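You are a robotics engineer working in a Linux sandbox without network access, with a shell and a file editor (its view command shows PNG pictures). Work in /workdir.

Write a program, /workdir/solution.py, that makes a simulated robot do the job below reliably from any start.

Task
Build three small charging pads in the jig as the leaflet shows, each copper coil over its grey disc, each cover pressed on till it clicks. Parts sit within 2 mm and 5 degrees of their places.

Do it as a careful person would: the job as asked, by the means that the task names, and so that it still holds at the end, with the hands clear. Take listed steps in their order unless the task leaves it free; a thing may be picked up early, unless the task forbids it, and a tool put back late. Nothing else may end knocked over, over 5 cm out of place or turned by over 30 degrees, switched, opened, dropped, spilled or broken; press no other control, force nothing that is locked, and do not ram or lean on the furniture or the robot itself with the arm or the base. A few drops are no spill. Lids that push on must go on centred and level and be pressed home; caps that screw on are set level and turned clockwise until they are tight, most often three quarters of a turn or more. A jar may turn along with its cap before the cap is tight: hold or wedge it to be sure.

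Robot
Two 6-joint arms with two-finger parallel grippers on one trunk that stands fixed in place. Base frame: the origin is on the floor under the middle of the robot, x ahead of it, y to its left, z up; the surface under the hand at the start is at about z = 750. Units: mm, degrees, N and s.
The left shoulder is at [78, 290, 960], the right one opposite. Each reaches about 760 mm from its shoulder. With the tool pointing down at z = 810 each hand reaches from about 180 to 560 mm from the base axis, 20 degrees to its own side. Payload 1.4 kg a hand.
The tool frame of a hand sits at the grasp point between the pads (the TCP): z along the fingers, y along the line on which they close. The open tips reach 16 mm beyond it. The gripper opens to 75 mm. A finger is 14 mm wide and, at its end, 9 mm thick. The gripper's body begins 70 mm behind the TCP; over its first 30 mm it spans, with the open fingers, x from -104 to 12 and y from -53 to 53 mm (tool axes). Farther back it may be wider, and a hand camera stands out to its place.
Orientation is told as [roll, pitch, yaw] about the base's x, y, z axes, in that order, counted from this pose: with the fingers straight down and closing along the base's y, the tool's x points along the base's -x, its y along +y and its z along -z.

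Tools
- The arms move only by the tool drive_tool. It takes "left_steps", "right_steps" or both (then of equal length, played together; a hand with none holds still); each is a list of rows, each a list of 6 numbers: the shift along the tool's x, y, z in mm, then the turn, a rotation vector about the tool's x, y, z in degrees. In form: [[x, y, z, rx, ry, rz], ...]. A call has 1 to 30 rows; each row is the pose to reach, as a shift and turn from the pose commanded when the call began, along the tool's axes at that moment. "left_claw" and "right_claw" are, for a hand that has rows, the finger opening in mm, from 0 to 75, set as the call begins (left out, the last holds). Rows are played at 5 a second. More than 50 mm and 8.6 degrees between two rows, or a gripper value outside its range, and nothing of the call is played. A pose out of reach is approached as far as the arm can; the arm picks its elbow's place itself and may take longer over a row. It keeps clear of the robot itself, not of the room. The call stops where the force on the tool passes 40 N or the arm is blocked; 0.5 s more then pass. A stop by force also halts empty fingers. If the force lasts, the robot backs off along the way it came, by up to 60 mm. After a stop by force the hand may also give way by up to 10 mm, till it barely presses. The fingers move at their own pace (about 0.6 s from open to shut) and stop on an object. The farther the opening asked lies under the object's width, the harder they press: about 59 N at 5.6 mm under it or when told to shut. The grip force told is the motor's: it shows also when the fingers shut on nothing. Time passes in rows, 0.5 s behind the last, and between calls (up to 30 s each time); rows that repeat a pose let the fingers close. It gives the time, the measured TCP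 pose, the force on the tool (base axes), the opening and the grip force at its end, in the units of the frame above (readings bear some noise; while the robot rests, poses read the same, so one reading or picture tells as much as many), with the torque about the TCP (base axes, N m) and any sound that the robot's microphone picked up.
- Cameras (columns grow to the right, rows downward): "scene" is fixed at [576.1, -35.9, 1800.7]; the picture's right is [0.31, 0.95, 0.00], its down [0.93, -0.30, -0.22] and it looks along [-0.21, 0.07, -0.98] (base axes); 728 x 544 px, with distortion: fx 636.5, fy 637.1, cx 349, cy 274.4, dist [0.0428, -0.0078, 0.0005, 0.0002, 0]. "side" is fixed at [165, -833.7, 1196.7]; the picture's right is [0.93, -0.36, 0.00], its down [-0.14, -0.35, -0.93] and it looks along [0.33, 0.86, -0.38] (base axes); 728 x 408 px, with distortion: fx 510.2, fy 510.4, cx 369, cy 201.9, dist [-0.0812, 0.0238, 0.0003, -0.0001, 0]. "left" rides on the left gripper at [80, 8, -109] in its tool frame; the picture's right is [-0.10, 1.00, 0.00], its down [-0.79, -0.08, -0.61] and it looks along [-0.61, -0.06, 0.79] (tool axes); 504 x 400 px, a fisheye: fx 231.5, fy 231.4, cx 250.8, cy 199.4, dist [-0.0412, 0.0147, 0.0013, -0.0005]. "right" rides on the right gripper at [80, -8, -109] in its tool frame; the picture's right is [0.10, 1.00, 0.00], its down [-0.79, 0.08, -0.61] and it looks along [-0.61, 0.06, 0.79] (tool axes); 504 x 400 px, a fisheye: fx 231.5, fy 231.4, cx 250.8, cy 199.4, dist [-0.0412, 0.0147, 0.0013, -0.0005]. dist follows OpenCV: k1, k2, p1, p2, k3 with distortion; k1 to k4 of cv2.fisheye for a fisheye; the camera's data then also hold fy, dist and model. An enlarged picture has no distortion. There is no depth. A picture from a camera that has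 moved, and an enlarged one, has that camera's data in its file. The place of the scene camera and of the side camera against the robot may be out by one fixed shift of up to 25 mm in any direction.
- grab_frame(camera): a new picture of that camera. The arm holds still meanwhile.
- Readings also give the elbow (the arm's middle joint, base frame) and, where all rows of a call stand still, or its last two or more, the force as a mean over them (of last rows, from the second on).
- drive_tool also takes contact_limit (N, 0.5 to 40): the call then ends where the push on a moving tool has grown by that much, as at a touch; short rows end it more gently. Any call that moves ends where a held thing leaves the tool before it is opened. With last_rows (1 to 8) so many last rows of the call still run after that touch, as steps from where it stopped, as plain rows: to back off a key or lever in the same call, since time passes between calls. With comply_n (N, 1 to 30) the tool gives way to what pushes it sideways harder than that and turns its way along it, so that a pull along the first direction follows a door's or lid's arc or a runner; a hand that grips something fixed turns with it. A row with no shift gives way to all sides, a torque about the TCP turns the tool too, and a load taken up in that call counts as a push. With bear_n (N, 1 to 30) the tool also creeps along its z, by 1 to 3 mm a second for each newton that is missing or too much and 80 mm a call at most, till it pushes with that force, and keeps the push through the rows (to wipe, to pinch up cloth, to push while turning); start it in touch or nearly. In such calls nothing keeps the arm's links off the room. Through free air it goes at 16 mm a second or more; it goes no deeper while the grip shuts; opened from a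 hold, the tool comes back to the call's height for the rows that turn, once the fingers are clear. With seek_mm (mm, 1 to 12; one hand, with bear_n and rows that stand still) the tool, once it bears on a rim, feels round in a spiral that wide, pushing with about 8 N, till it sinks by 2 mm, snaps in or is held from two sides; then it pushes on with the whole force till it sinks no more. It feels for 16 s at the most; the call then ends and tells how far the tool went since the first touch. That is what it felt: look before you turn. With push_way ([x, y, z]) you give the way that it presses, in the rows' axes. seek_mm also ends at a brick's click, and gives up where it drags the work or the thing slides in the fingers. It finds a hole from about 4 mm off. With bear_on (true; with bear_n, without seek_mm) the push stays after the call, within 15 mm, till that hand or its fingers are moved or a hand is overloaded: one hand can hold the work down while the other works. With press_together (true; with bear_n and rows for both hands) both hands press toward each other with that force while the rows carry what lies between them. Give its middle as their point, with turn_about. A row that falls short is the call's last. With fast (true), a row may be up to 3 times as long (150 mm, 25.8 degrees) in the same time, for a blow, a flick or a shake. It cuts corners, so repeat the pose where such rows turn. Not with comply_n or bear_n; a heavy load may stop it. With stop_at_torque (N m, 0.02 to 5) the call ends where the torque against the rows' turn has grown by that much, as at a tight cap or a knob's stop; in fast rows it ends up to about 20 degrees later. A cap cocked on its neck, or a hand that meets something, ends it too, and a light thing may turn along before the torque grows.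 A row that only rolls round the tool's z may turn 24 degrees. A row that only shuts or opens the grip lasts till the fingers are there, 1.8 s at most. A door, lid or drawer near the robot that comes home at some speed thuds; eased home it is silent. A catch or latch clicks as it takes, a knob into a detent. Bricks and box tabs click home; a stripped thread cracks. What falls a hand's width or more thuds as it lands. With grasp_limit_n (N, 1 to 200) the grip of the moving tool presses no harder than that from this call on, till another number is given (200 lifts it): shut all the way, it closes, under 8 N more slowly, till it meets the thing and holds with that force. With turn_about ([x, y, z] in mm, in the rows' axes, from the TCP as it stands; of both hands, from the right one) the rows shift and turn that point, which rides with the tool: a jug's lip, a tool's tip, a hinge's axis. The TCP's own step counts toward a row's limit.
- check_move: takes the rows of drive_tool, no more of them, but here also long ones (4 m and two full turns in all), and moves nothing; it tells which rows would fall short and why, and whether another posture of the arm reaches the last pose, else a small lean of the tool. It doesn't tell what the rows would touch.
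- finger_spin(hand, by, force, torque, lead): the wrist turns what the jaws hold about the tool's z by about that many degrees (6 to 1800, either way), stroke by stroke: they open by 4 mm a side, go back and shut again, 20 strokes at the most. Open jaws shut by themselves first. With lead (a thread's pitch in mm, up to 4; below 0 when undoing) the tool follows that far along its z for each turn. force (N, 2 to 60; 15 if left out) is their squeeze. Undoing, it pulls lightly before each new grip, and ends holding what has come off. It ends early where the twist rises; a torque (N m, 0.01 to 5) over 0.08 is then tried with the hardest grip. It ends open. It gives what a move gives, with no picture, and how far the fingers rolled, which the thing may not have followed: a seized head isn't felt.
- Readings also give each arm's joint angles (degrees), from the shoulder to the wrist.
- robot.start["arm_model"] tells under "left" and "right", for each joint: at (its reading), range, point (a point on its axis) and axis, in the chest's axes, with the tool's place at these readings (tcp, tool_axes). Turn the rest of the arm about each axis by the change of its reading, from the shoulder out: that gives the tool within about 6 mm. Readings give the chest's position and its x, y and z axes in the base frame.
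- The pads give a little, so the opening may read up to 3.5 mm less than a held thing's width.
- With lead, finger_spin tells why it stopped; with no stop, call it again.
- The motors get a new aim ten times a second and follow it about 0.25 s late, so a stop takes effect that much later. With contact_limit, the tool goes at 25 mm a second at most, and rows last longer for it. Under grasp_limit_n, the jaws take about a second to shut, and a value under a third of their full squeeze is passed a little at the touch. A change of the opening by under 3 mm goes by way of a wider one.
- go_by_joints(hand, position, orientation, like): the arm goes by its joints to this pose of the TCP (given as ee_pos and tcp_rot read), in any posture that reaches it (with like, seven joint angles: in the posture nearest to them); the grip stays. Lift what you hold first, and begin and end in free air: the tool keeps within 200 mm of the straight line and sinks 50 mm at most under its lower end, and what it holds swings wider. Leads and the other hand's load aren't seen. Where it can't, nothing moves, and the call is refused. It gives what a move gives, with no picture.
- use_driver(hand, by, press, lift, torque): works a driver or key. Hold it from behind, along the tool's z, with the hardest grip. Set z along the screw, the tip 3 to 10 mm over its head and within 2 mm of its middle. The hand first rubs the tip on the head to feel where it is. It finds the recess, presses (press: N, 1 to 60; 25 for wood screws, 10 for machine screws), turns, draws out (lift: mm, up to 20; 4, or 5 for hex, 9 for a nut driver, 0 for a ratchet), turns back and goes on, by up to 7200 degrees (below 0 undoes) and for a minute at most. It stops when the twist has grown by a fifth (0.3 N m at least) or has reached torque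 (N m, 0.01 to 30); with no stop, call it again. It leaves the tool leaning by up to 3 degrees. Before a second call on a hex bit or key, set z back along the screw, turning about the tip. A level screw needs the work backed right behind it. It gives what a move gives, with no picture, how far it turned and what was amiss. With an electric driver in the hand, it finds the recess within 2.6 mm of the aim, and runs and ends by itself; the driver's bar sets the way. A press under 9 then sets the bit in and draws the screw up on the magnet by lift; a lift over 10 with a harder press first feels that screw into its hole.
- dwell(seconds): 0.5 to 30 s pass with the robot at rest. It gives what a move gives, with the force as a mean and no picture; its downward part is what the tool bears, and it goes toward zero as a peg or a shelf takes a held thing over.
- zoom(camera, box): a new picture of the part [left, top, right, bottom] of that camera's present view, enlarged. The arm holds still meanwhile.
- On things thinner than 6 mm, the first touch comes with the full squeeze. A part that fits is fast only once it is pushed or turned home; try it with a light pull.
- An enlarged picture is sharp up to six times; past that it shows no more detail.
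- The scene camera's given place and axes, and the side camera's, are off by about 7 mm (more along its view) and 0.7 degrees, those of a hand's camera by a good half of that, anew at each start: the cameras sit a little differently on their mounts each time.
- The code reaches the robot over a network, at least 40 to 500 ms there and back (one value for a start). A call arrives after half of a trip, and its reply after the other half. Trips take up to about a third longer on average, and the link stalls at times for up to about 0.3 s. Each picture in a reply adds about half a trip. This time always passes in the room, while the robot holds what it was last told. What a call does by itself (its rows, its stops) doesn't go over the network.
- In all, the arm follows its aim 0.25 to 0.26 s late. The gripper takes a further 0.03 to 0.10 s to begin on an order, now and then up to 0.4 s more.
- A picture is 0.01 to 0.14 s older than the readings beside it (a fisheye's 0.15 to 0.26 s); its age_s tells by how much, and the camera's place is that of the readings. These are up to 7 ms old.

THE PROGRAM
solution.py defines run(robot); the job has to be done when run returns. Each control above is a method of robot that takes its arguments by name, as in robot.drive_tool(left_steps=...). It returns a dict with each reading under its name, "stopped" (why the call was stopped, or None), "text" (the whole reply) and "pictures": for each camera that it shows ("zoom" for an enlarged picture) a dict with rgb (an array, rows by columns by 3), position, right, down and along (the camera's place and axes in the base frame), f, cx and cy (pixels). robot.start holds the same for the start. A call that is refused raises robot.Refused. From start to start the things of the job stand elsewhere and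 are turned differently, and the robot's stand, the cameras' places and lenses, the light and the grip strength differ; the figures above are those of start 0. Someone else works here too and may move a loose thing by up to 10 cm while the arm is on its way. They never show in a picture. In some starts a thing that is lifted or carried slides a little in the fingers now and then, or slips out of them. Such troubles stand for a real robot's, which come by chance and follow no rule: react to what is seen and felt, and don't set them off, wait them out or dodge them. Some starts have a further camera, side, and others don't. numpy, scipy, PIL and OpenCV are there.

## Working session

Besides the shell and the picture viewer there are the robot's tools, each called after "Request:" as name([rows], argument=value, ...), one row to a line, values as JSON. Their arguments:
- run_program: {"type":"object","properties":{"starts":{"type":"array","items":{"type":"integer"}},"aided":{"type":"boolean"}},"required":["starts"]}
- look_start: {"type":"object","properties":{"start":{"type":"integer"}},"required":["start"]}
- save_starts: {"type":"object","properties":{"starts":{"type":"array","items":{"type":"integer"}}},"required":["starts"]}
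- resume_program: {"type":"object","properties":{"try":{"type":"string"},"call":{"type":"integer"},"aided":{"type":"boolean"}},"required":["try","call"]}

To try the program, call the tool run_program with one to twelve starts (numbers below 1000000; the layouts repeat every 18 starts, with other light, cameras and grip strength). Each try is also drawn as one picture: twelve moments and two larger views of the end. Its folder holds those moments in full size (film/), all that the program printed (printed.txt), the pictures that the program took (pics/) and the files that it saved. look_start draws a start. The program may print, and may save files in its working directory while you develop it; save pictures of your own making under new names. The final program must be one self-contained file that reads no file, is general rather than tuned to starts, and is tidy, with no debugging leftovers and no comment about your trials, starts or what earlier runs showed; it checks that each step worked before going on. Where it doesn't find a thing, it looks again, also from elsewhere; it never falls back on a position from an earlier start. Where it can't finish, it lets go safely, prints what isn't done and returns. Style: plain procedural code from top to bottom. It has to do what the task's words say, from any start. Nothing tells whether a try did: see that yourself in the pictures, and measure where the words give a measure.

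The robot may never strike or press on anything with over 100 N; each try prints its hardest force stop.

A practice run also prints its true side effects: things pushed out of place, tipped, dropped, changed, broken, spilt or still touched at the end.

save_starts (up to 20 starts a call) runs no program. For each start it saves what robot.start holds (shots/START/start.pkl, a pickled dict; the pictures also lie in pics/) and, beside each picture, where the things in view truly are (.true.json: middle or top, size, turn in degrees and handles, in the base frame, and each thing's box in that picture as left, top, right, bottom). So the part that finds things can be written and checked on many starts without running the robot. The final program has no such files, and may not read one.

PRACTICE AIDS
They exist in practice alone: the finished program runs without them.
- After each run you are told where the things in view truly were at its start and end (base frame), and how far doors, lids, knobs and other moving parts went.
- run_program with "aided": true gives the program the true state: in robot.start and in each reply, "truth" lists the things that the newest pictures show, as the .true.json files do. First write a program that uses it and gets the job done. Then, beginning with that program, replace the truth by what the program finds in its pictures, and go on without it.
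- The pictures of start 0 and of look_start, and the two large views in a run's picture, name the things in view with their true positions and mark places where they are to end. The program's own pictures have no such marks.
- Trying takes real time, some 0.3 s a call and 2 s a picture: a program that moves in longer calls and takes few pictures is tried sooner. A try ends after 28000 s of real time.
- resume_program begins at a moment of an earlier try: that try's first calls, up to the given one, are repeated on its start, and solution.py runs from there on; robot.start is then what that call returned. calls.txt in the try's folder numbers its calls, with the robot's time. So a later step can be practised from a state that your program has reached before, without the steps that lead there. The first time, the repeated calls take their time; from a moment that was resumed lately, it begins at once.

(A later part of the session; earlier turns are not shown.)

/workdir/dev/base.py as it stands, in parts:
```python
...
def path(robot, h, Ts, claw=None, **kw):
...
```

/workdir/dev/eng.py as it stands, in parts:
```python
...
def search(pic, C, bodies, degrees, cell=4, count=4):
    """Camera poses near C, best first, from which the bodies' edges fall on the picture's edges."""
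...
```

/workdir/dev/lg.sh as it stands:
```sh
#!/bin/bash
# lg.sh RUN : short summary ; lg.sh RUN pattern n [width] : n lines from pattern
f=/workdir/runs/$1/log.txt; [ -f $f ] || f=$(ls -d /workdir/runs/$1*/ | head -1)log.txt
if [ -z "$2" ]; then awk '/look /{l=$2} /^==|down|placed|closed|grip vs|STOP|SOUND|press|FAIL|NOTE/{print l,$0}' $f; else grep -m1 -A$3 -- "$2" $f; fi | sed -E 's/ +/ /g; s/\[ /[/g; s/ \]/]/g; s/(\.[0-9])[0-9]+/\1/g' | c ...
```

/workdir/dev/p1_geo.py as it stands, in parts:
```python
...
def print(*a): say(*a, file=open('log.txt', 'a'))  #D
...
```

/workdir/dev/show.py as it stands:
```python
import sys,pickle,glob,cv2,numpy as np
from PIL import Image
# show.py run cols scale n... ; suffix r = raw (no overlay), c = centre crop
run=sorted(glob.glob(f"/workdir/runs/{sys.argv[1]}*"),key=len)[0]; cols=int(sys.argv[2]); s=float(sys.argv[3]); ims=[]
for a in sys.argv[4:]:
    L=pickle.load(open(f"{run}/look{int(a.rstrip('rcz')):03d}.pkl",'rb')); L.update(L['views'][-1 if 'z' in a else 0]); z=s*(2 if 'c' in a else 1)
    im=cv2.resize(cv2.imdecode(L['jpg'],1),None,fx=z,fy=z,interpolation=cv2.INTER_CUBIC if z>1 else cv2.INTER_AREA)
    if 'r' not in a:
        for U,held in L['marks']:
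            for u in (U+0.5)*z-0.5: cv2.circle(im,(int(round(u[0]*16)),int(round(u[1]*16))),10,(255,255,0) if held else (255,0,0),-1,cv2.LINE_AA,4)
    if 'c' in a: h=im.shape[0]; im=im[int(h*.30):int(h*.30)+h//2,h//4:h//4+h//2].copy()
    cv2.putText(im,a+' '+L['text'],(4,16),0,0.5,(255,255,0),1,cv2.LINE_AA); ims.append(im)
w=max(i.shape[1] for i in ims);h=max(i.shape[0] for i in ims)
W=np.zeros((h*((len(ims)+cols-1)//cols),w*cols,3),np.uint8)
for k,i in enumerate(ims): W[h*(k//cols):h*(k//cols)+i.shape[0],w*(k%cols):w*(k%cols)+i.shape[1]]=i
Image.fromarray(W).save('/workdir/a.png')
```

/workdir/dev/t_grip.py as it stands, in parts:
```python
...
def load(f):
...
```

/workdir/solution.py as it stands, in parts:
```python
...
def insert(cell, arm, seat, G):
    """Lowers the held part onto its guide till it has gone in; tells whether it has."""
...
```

```bash
cd /workdir; python - <<'E'
import pickle,glob,re,collections
c=collections.Counter()
for f in glob.glob('runs/01[89]*/moves.pkl'):
    h=open(f,'rb')
    try:
        while 1:
            m=pickle.load(h)
            for l in m.get('text','').splitlines():
                if not re.match(r'(time|left_|right_|chest|left joints|right joints)',l): c[re.sub(r'[\d.]+','N',l)[:200]]+=1
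    except EOFError: pass
for k,v in c.most_common(): print(v,k)
E
dev/lg.sh 019_start7 "== fetch" 22 150; cat runs/019_start*/log.txt runs/018*/log.txt | grep " look " | python -c "
import sys,re,numpy as np
A=[]
for l in sys.stdin:
    m=re.search(r'look (\d+) (\w) ([\d.]+).*off \[([^\]]*)\]',l)
    if m and float(m[3])>.33:
        v=np.array(m[4].split(),float); A.append((np.linalg.norm(v[:3]),np.linalg.norm(v[3:]),int(m[1]),float(m[3])))
A=np.array(A);print(len(A));print(np.round(A[np.argsort(-A[:,0])[:34]],1).tolist())"
```

```text
161 stops so far: N, the hardest at N N
159 left hand out of reach, approached as far as the arm can: row N (row N: the arm would meet the robot's body; short by N mm and N degrees)
28 right hand out of reach, approached as far as the arm can: row N (row N: the arm would meet the robot's body; short by N mm and N degrees)
4 stopped in row N (left hand): the held thing left the tool; the commanded pose is now the measured one
4 heard: snap
3 right hand out of reach, approached as far as the arm can: row N (row N: the arm is stretched; short by N mm and N degrees)
1 heard: thud
1 stopped in row N (right hand): the held thing left the tool; the commanded pose is now the measured one
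1 stopped in row N (right hand): the force on the tool passed its limit at N N (the readings are from after the stop); the commanded pose is now the measured one
== fetch [626.9 336.6 766.] left (20, -90, 0)
 move 148.5s dq [-43.1 11.0 -31.4 0.7 -0.3 -43.6] miss [-0.0 0.1 -0.5 0.0 -0.1 0.2] [1.4 -0.4 0.9]
 look 24 l 0.6 [0.6 0.6] off [0.6 -6.5 -1.3 -0.7 0.2 -0.2] pe:0.8/47 di:0.6/48 ra:0.8/96 sh:0.6/243 cpu 0.3
 move 151.6s dq [-0.4 -2.4 13.7 -11.2 0.7 -0.5] miss [0.0 0.3 0.6 -0.1 0.2 -0.0] [-3.1 -0.0 -6.2]
 look 25 l 0.5 [0.5 0.5] off [2.5 -1.7 1.3 -0.1 0.2 -0.1] pe:0.8/27 ra:0.6/155 sh:0.5/742 cpu 0.5
 servo [-0.9 -1.7 4.8 0. 1.0 0.1]
 servo [-0.9 -1.7 -11.1 0. 1.0 0.1]
 move 154.8s dq [0. 0. 2.6 -3.0 0.5 0.2] miss [0.0 0.2 -0.6 0.5 -0.0 -0.1] [0.2 -0.7 0.4]
 look 26 l 0.5 off [0.1 0.4 -0.0 -0.0 -0.0 -0.0] pe:0.8/22 ra:0.5/148 sh:0.5/716 cpu 0.2
 servo [0.1 -0.4 -0.3 0.3 0.7 -0.0]
STOPPED stopped in row 2 (left hand): the held thing left the tool; the commanded pose is now the measured one
 closed 0.0
 move 161.1s dq [0. -0.0 -5.7 5.8 0. 0.] miss [-0.0 -0.7 0.9 -0.4 -0.0 0.0] [-0.2 0.7 2.7]
== fetch [626.6 336.6 766.] left (20, -90, 0)
 move 163.7s dq [-0.0 0.1 -5.0 5.1 -0.3 -0.1] miss [-0.0 1.1 -0.3 0.4 0.0 0.0] [-3.0 0.1 -9.9]
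 look 27 l 0.6 [0.6 0.6] off [0.0 -0.2 1.1 0.2 0.0 0.0] pe:0.8/37 di:0.6/34 ra:0.8/100 sh:0.5/234 cpu 0.3
 move 166.4s dq [0.0 -1.8 11. -10.5 -0.2 -0.2] miss [-0.0 0.0 0.4 -0.2 0.0 0.1] [-1.5 0.1 -2.6]
 look 28 l 0.5 [0.5 0.5] off [0.1 0.5 -0.7 -0.0 -0.0 0.1] pe:0.8/27 ra:0.7/152 sh:0.5/731 cpu 0.5
 servo [-1.4 0.7 3.3 -0.0 0.3 -0.2]
 servo [-1.4 0.7 -12.6 -0.0 0.3 -0.2]
 move 170.2s dq [0. 0. 3.0 -3.5 -0.3 -0.3] miss [0.0 0.1 -0. -0.1 0.0 0.0] [0.1 -0.4 -1.2]
 look 29 l 0.5 off [-0.9 0.2 0.0 -0.0 0.0 -0.0] pe:0.8/23 ra:0.6/148 sh:0.5/711 cpu 0.2
 servo [-1.1 0.0 1.1 -0.2 -0.1 0.2]
1770
[[36.1, 3.7, 5.0, 0.6], [30.1, 2.8, 5.0, 0.6], [28.7, 2.9, 2.0, 0.6], [26.8, 3.9, 2.0, 0.6], [18.5, 0.4, 6.0, 0.6], [16.6, 3.5, 2.0, 0.6], [16.0, 0.3, 6.0, 0.6], [15.7, 0.9, 2.0, 0.6], [15.1, 0.6, 3.0, 0.5], [13.7, 2.4, 2.0, 0.6], [11.4, 1.6, 132.0, 0.5], [11.4, 0.9, 2.0, 0.6], [11.3, 1.3, 5.0, 0.6], [11.2, 3.6, 2.0, 0.6], [10.7, 3.8, 77.0, 0.6], [9.9, 3.9, 70.0, 0.6], [9.7, 0.6, 112.0, 0.4], [9.6, 1.7, 133.0, 0.5], [9.2, 0.5, 3.0, 0.6], [9.0, 0.9, 43.0, 0.8], [8.5, 1.6, 101.0, 0.5], [8.5, 0.3, 258.0, 0.4], [8.3, 1.8, 151.0, 0.4], [8.1, 0.4, 12.0, 0.6], [7.4, 0.7, 3.0, 0.6], [7.1, 0.7, 32.0, 0.7], [6.7, 0.8, 24.0, 0.7], [6.7, 0.6, 31.0, 0.6], [6.6, 0.7, 44.0, 0.6], [6.4, 0.2, 243.0, 0.4], [6.3, 3.9, 2.0, 0.6], [6.2, 0.4, 233.0, 0.3], [5.9, 0.5, 8.0, 0.6], [5.9, 0.6, 88.0, 0.3]]
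```

```bash
cd /workdir; python - <<'E'
import pickle,numpy as np,cv2
from PIL import Image
top,kind,T=pickle.load(open('runs/019_start3/lost69.pkl','rb'))
print(top['rgb'].shape,kind,T[:3,3])
Image.fromarray(top['rgb']).save('a.png')
E
ls runs/019*/lost*
```

```text
(840, 1620, 3) shell [422.44720442 237.74499314 807.25464932]
runs/019_start1/lost619.pkl
runs/019_start3/lost69.pkl
runs/019_start6/lost1080.pkl
runs/019_start7/lost763.pkl
```

View /workdir/a.png

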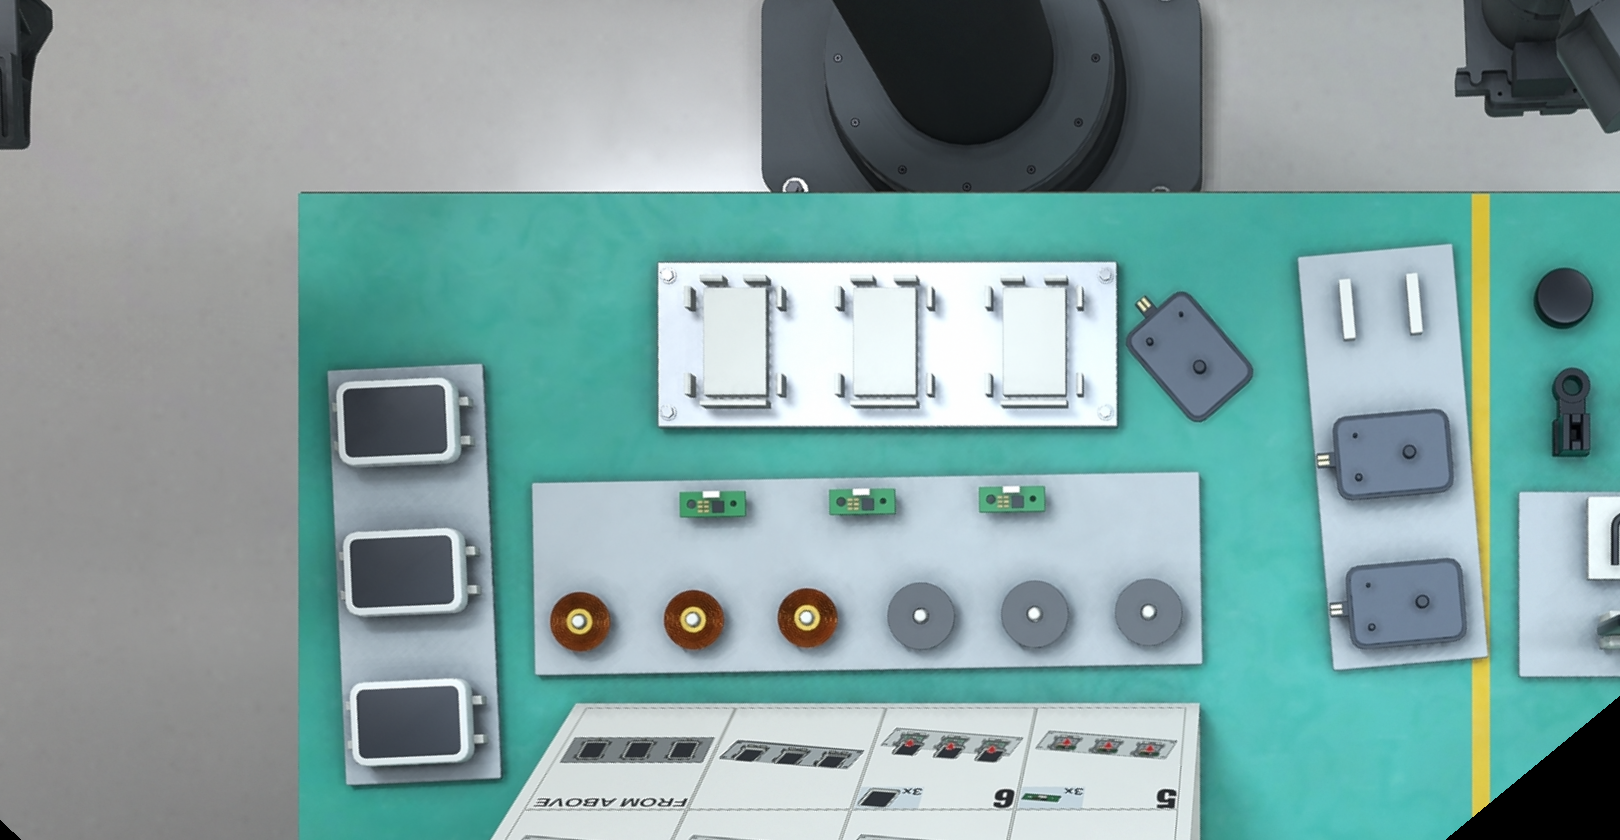

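```bash
cd /workdir; python - <<'E'
import pickle,glob,re,collections,numpy as np,sys
sys.path.insert(0,'.')
import solution as S
np.set_printoptions(precision=0,suppress=True,linewidth=200)
for f in sorted(glob.glob('runs/01[89]*/moves.pkl')):
    h=open(f,'rb'); n=0; last=None
    try:
        while 1:
            m=pickle.load(h)
            for l in m.get('text','').splitlines():
                if 'out of reach' in l:
                    t=m['text'].splitlines(); nm=m['name']
                    pos=[x for x in t if x.startswith(nm+'_ee_pos') or x.startswith(nm+'_tcp_rot')]
                    n+=1
                    if n<=4 or n%25==0: print(f[5:16],n,t[0],nm,l.split('can:')[1][:95].replace('the arm would meet the robot','meet'),[p.split(':')[1] for p in pos])
    except EOFError: pass
E
```

```text
019_start1/ 1 time: 732.4 right  row 2 (row 2: meet's body; short by 5.0 mm and 1.0 degrees) [' [319.6, 84.0, 789.3]', ' [-1.2, -35.3, 1.8]']
019_start1/ 2 time: 819.3 right  row 6 (row 6: meet's body; short by 7.0 mm and 2.0 degrees) [' [321.7, 82.7, 797.2]', ' [-3.2, -37.1, 3.1]']
019_start1/ 3 time: 841.8 right  row 30 (row 30: meet's body; short by 3.0 mm and 1.0 degrees) [' [323.2, 83.7, 810.0]', ' [-1.9, -38.1, 1.3]']
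019_start1/ 4 time: 928.9 right  row 7 (row 7: meet's body; short by 5.0 mm and 1.0 degrees) [' [321.0, 84.8, 806.0]', ' [-5.8, -36.9, 3.0]']
019_start13 1 time: 530.8 left  row 30 (row 30: meet's body; short by 3.0 mm and 1.0 degrees) [' [318.0, 50.4, 802.5]', ' [1.0, -31.9, 1.2]']
019_start13 2 time: 601.1 left  row 6 (row 6: meet's body; short by 5.0 mm and 2.0 degrees) [' [314.8, 35.0, 793.9]', ' [-1.5, -31.1, 3.3]']
019_start13 3 time: 605.8 left  row 9 (row 9: meet's body; short by 5.0 mm and 2.0 degrees) [' [316.6, 30.5, 802.3]', ' [-3.4, -33.2, 4.8]']
019_start13 4 time: 620.0 left  row 29 (row 29: meet's body; short by 4.0 mm and 1.0 degrees) [' [275.9, 53.8, 816.5]', ' [-4.6, -32.1, 5.6]']
019_start13 25 time: 1063.8 left  row 1 (row 1: meet's body; short by 4.0 mm and 1.0 degrees) [' [213.1, 301.3, 798.6]', ' [10.0, -21.7, 50.2]']
019_start13 50 time: 1093.1 left  row 1 (row 1: meet's body; short by 4.0 mm and 1.0 degrees) [' [211.5, 301.5, 797.9]', ' [10.1, -21.6, 50.1]']
019_start13 75 time: 1122.3 left  row 1 (row 1: meet's body; short by 4.0 mm and 1.0 degrees) [' [211.0, 301.5, 797.7]', ' [10.1, -21.6, 50.0]']
019_start13 100 time: 1151.7 left  row 1 (row 1: meet's body; short by 4.0 mm and 1.0 degrees) [' [211.0, 301.2, 797.9]', ' [10.1, -21.6, 50.0]']
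019_start13 125 time: 1180.6 left  row 1 (row 1: meet's body; short by 4.0 mm and 1.0 degrees) [' [211.0, 301.1, 797.9]', ' [10.0, -21.5, 50.0]']
019_start13 150 time: 1209.0 left  row 1 (row 1: meet's body; short by 38.0 mm and 8.0 degrees) [' [211.1, 301.0, 797.9]', ' [9.9, -21.5, 50.0]']
019_start14 1 time: 568.6 right  row 3 (row 3: meet's body; short by 3.0 mm and 1.0 degrees) [' [319.1, 60.6, 803.1]', ' [4.0, -34.8, -0.9]']
019_start14 2 time: 570.0 right  row 4 (row 4: meet's body; short by 5.0 mm and 1.0 degrees) [' [318.9, 60.6, 803.1]', ' [4.0, -34.8, -0.8]']
019_start14 3 time: 744.9 right  row 2 (row 2: the arm is stretched; short by 6.0 mm and 0.0 degrees) [' [585.6, 96.2, 872.5]', ' [13.8, -45.9, -11.7]']
019_start14 4 time: 753.5 right  row 3 (row 3: the arm is stretched; short by 37.0 mm and 1.0 degrees) [' [594.3, 64.3, 849.9]', ' [8.2, -43.3, -7.6]']
019_start6/ 1 time: 480.4 right  row 11 (row 11: meet's body; short by 3.0 mm and 1.0 degrees) [' [320.7, -153.8, 796.5]', ' [-2.8, -36.2, 2.2]']
019_start6/ 2 time: 488.9 right  row 17 (row 17: meet's body; short by 5.0 mm and 0.0 degrees) [' [321.1, -158.6, 803.3]', ' [0.7, -39.0, -0.7]']
019_start6/ 3 time: 578.5 right  row 28 (row 28: meet's body; short by 5.0 mm and 0.0 degrees) [' [267.0, -173.0, 831.5]', ' [1.2, -37.5, -0.6]']
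019_start6/ 4 time: 596.4 right  row 2 (row 2: meet's body; short by 4.0 mm and 1.0 degrees) [' [285.3, -178.2, 824.0]', ' [-1.5, -35.1, -0.5]']
019_start7/ 1 time: 569.2 left  row 24 (row 24: meet's body; short by 3.0 mm and 1.0 degrees) [' [317.4, -18.1, 802.0]', ' [-4.5, -34.1, 1.5]']
019_start7/ 2 time: 570.0 left  row 1 (row 1: meet's body; short by 4.0 mm and 1.0 degrees) [' [317.3, -18.2, 802.1]', ' [-4.5, -34.1, 1.5]']
019_start7/ 3 time: 1007.6 left  row 20 (row 20: meet's body; short by 5.0 mm and 0.0 degrees) [' [310.3, -127.8, 810.0]', ' [-4.8, -34.6, 2.3]']
019_start7/ 4 time: 1008.4 left  row 1 (row 1: meet's body; short by 5.0 mm and 1.0 degrees) [' [310.2, -127.8, 810.0]', ' [-4.8, -34.6, 2.3]']
```

```bash
cd /workdir; python dev/show.py 019_start7 4 0.75 26z 27 30z 31z; dev/lg.sh 019_start7 "look 29" 8 150
```

```text
 look 29 l 0.5 off [-0.9 0.2 0.0 -0.0 0.0 -0.0] pe:0.8/23 ra:0.6/148 sh:0.5/711 cpu 0.2
 servo [-1.1 0.0 1.1 -0.2 -0.1 0.2]
 move 172.6s dq [0. -0.1 0. -0.1 0. 0.] miss [-0.0 -0.3 0.5 -0.4 0.0 0.0] [0.0 0.2 0.4]
 look 30 l 0.5 off [1.1 -0.1 0.2 -0.0 -0.1 -0.0] pe:0.8/22 ra:0.5/143 sh:0.4/714 cpu 0.2
 servo [1.2 0.2 -0.7 -0.2 -0.7 0.2]
 closed 7.1
 move 177.8s dq [-0.0 -0.8 -4.0 4.9 -0.0 -0.0] miss [-0.0 -0.2 1.3 -0.2 0.0 0.0] [-4.3 0.0 -4.2]
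 look 31 l 0.6 [0.7 0.7] off [5.8 -1.3 2.8 0.1 0.2 -0.5] pe:0.8/30 di:0.6/18 ra:0.6/125 he:0.5/705 cpu 1.1
 grip vs plan [1.0 0.1 0.4 -0.2 0.8 -0.1] width 7.1 tips -5.5
```

View /workdir/a.png

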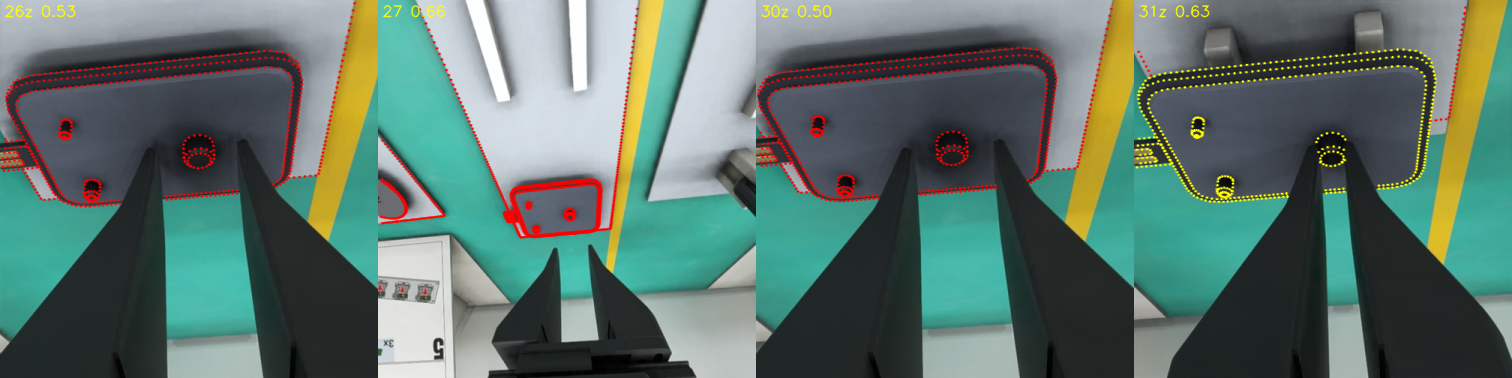

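```bash
cd /workdir; cp dev/p3_arm.py dev/p3_019.txt; cp dev/p4_job.py dev/p4_019.txt; python - <<'E'
import pickle,numpy as np,cv2,glob
from PIL import Image
ims=[]
for f in ('runs/019_start1/lost619.pkl','runs/019_start6/lost1080.pkl','runs/019_start7/lost763.pkl'):
    top,kind,T=pickle.load(open(f,'rb')); print(kind,T[:3,3])
    ims.append(top['rgb'][60:660,420:1120])
Image.fromarray(np.hstack(ims)).resize((1680,480)).save('a.png')
E
grep -l "== cover" runs/01[58]*/log.txt; awk '/look /{l=$2} /^== cover/{print l,$0}' runs/018_start0/log.txt
```

```text
disc [ 427.26704545 -118.20813104  792.00416535]
disc [ 533.58415729 -112.66927628  899.55871339]
disc [510.41157873 -31.6639146  834.84612585]
runs/015_start4/log.txt
runs/018_start0/log.txt
runs/018_start6/log.txt
174 == cover [ 348.55 -341.04  766.  ] nest 0 right pitch 0 [2.91 2.91 2.91 3.91 3.91 3.91 4.91 4.91 4.91]
194 == cover [ 448.53 -347.27  766.  ] nest 1 right pitch 0 [3.91 3.91 4.91 4.91]
207 == cover [ 548.43 -353.57  766.  ] nest 2 right pitch 0 [4.91]
```

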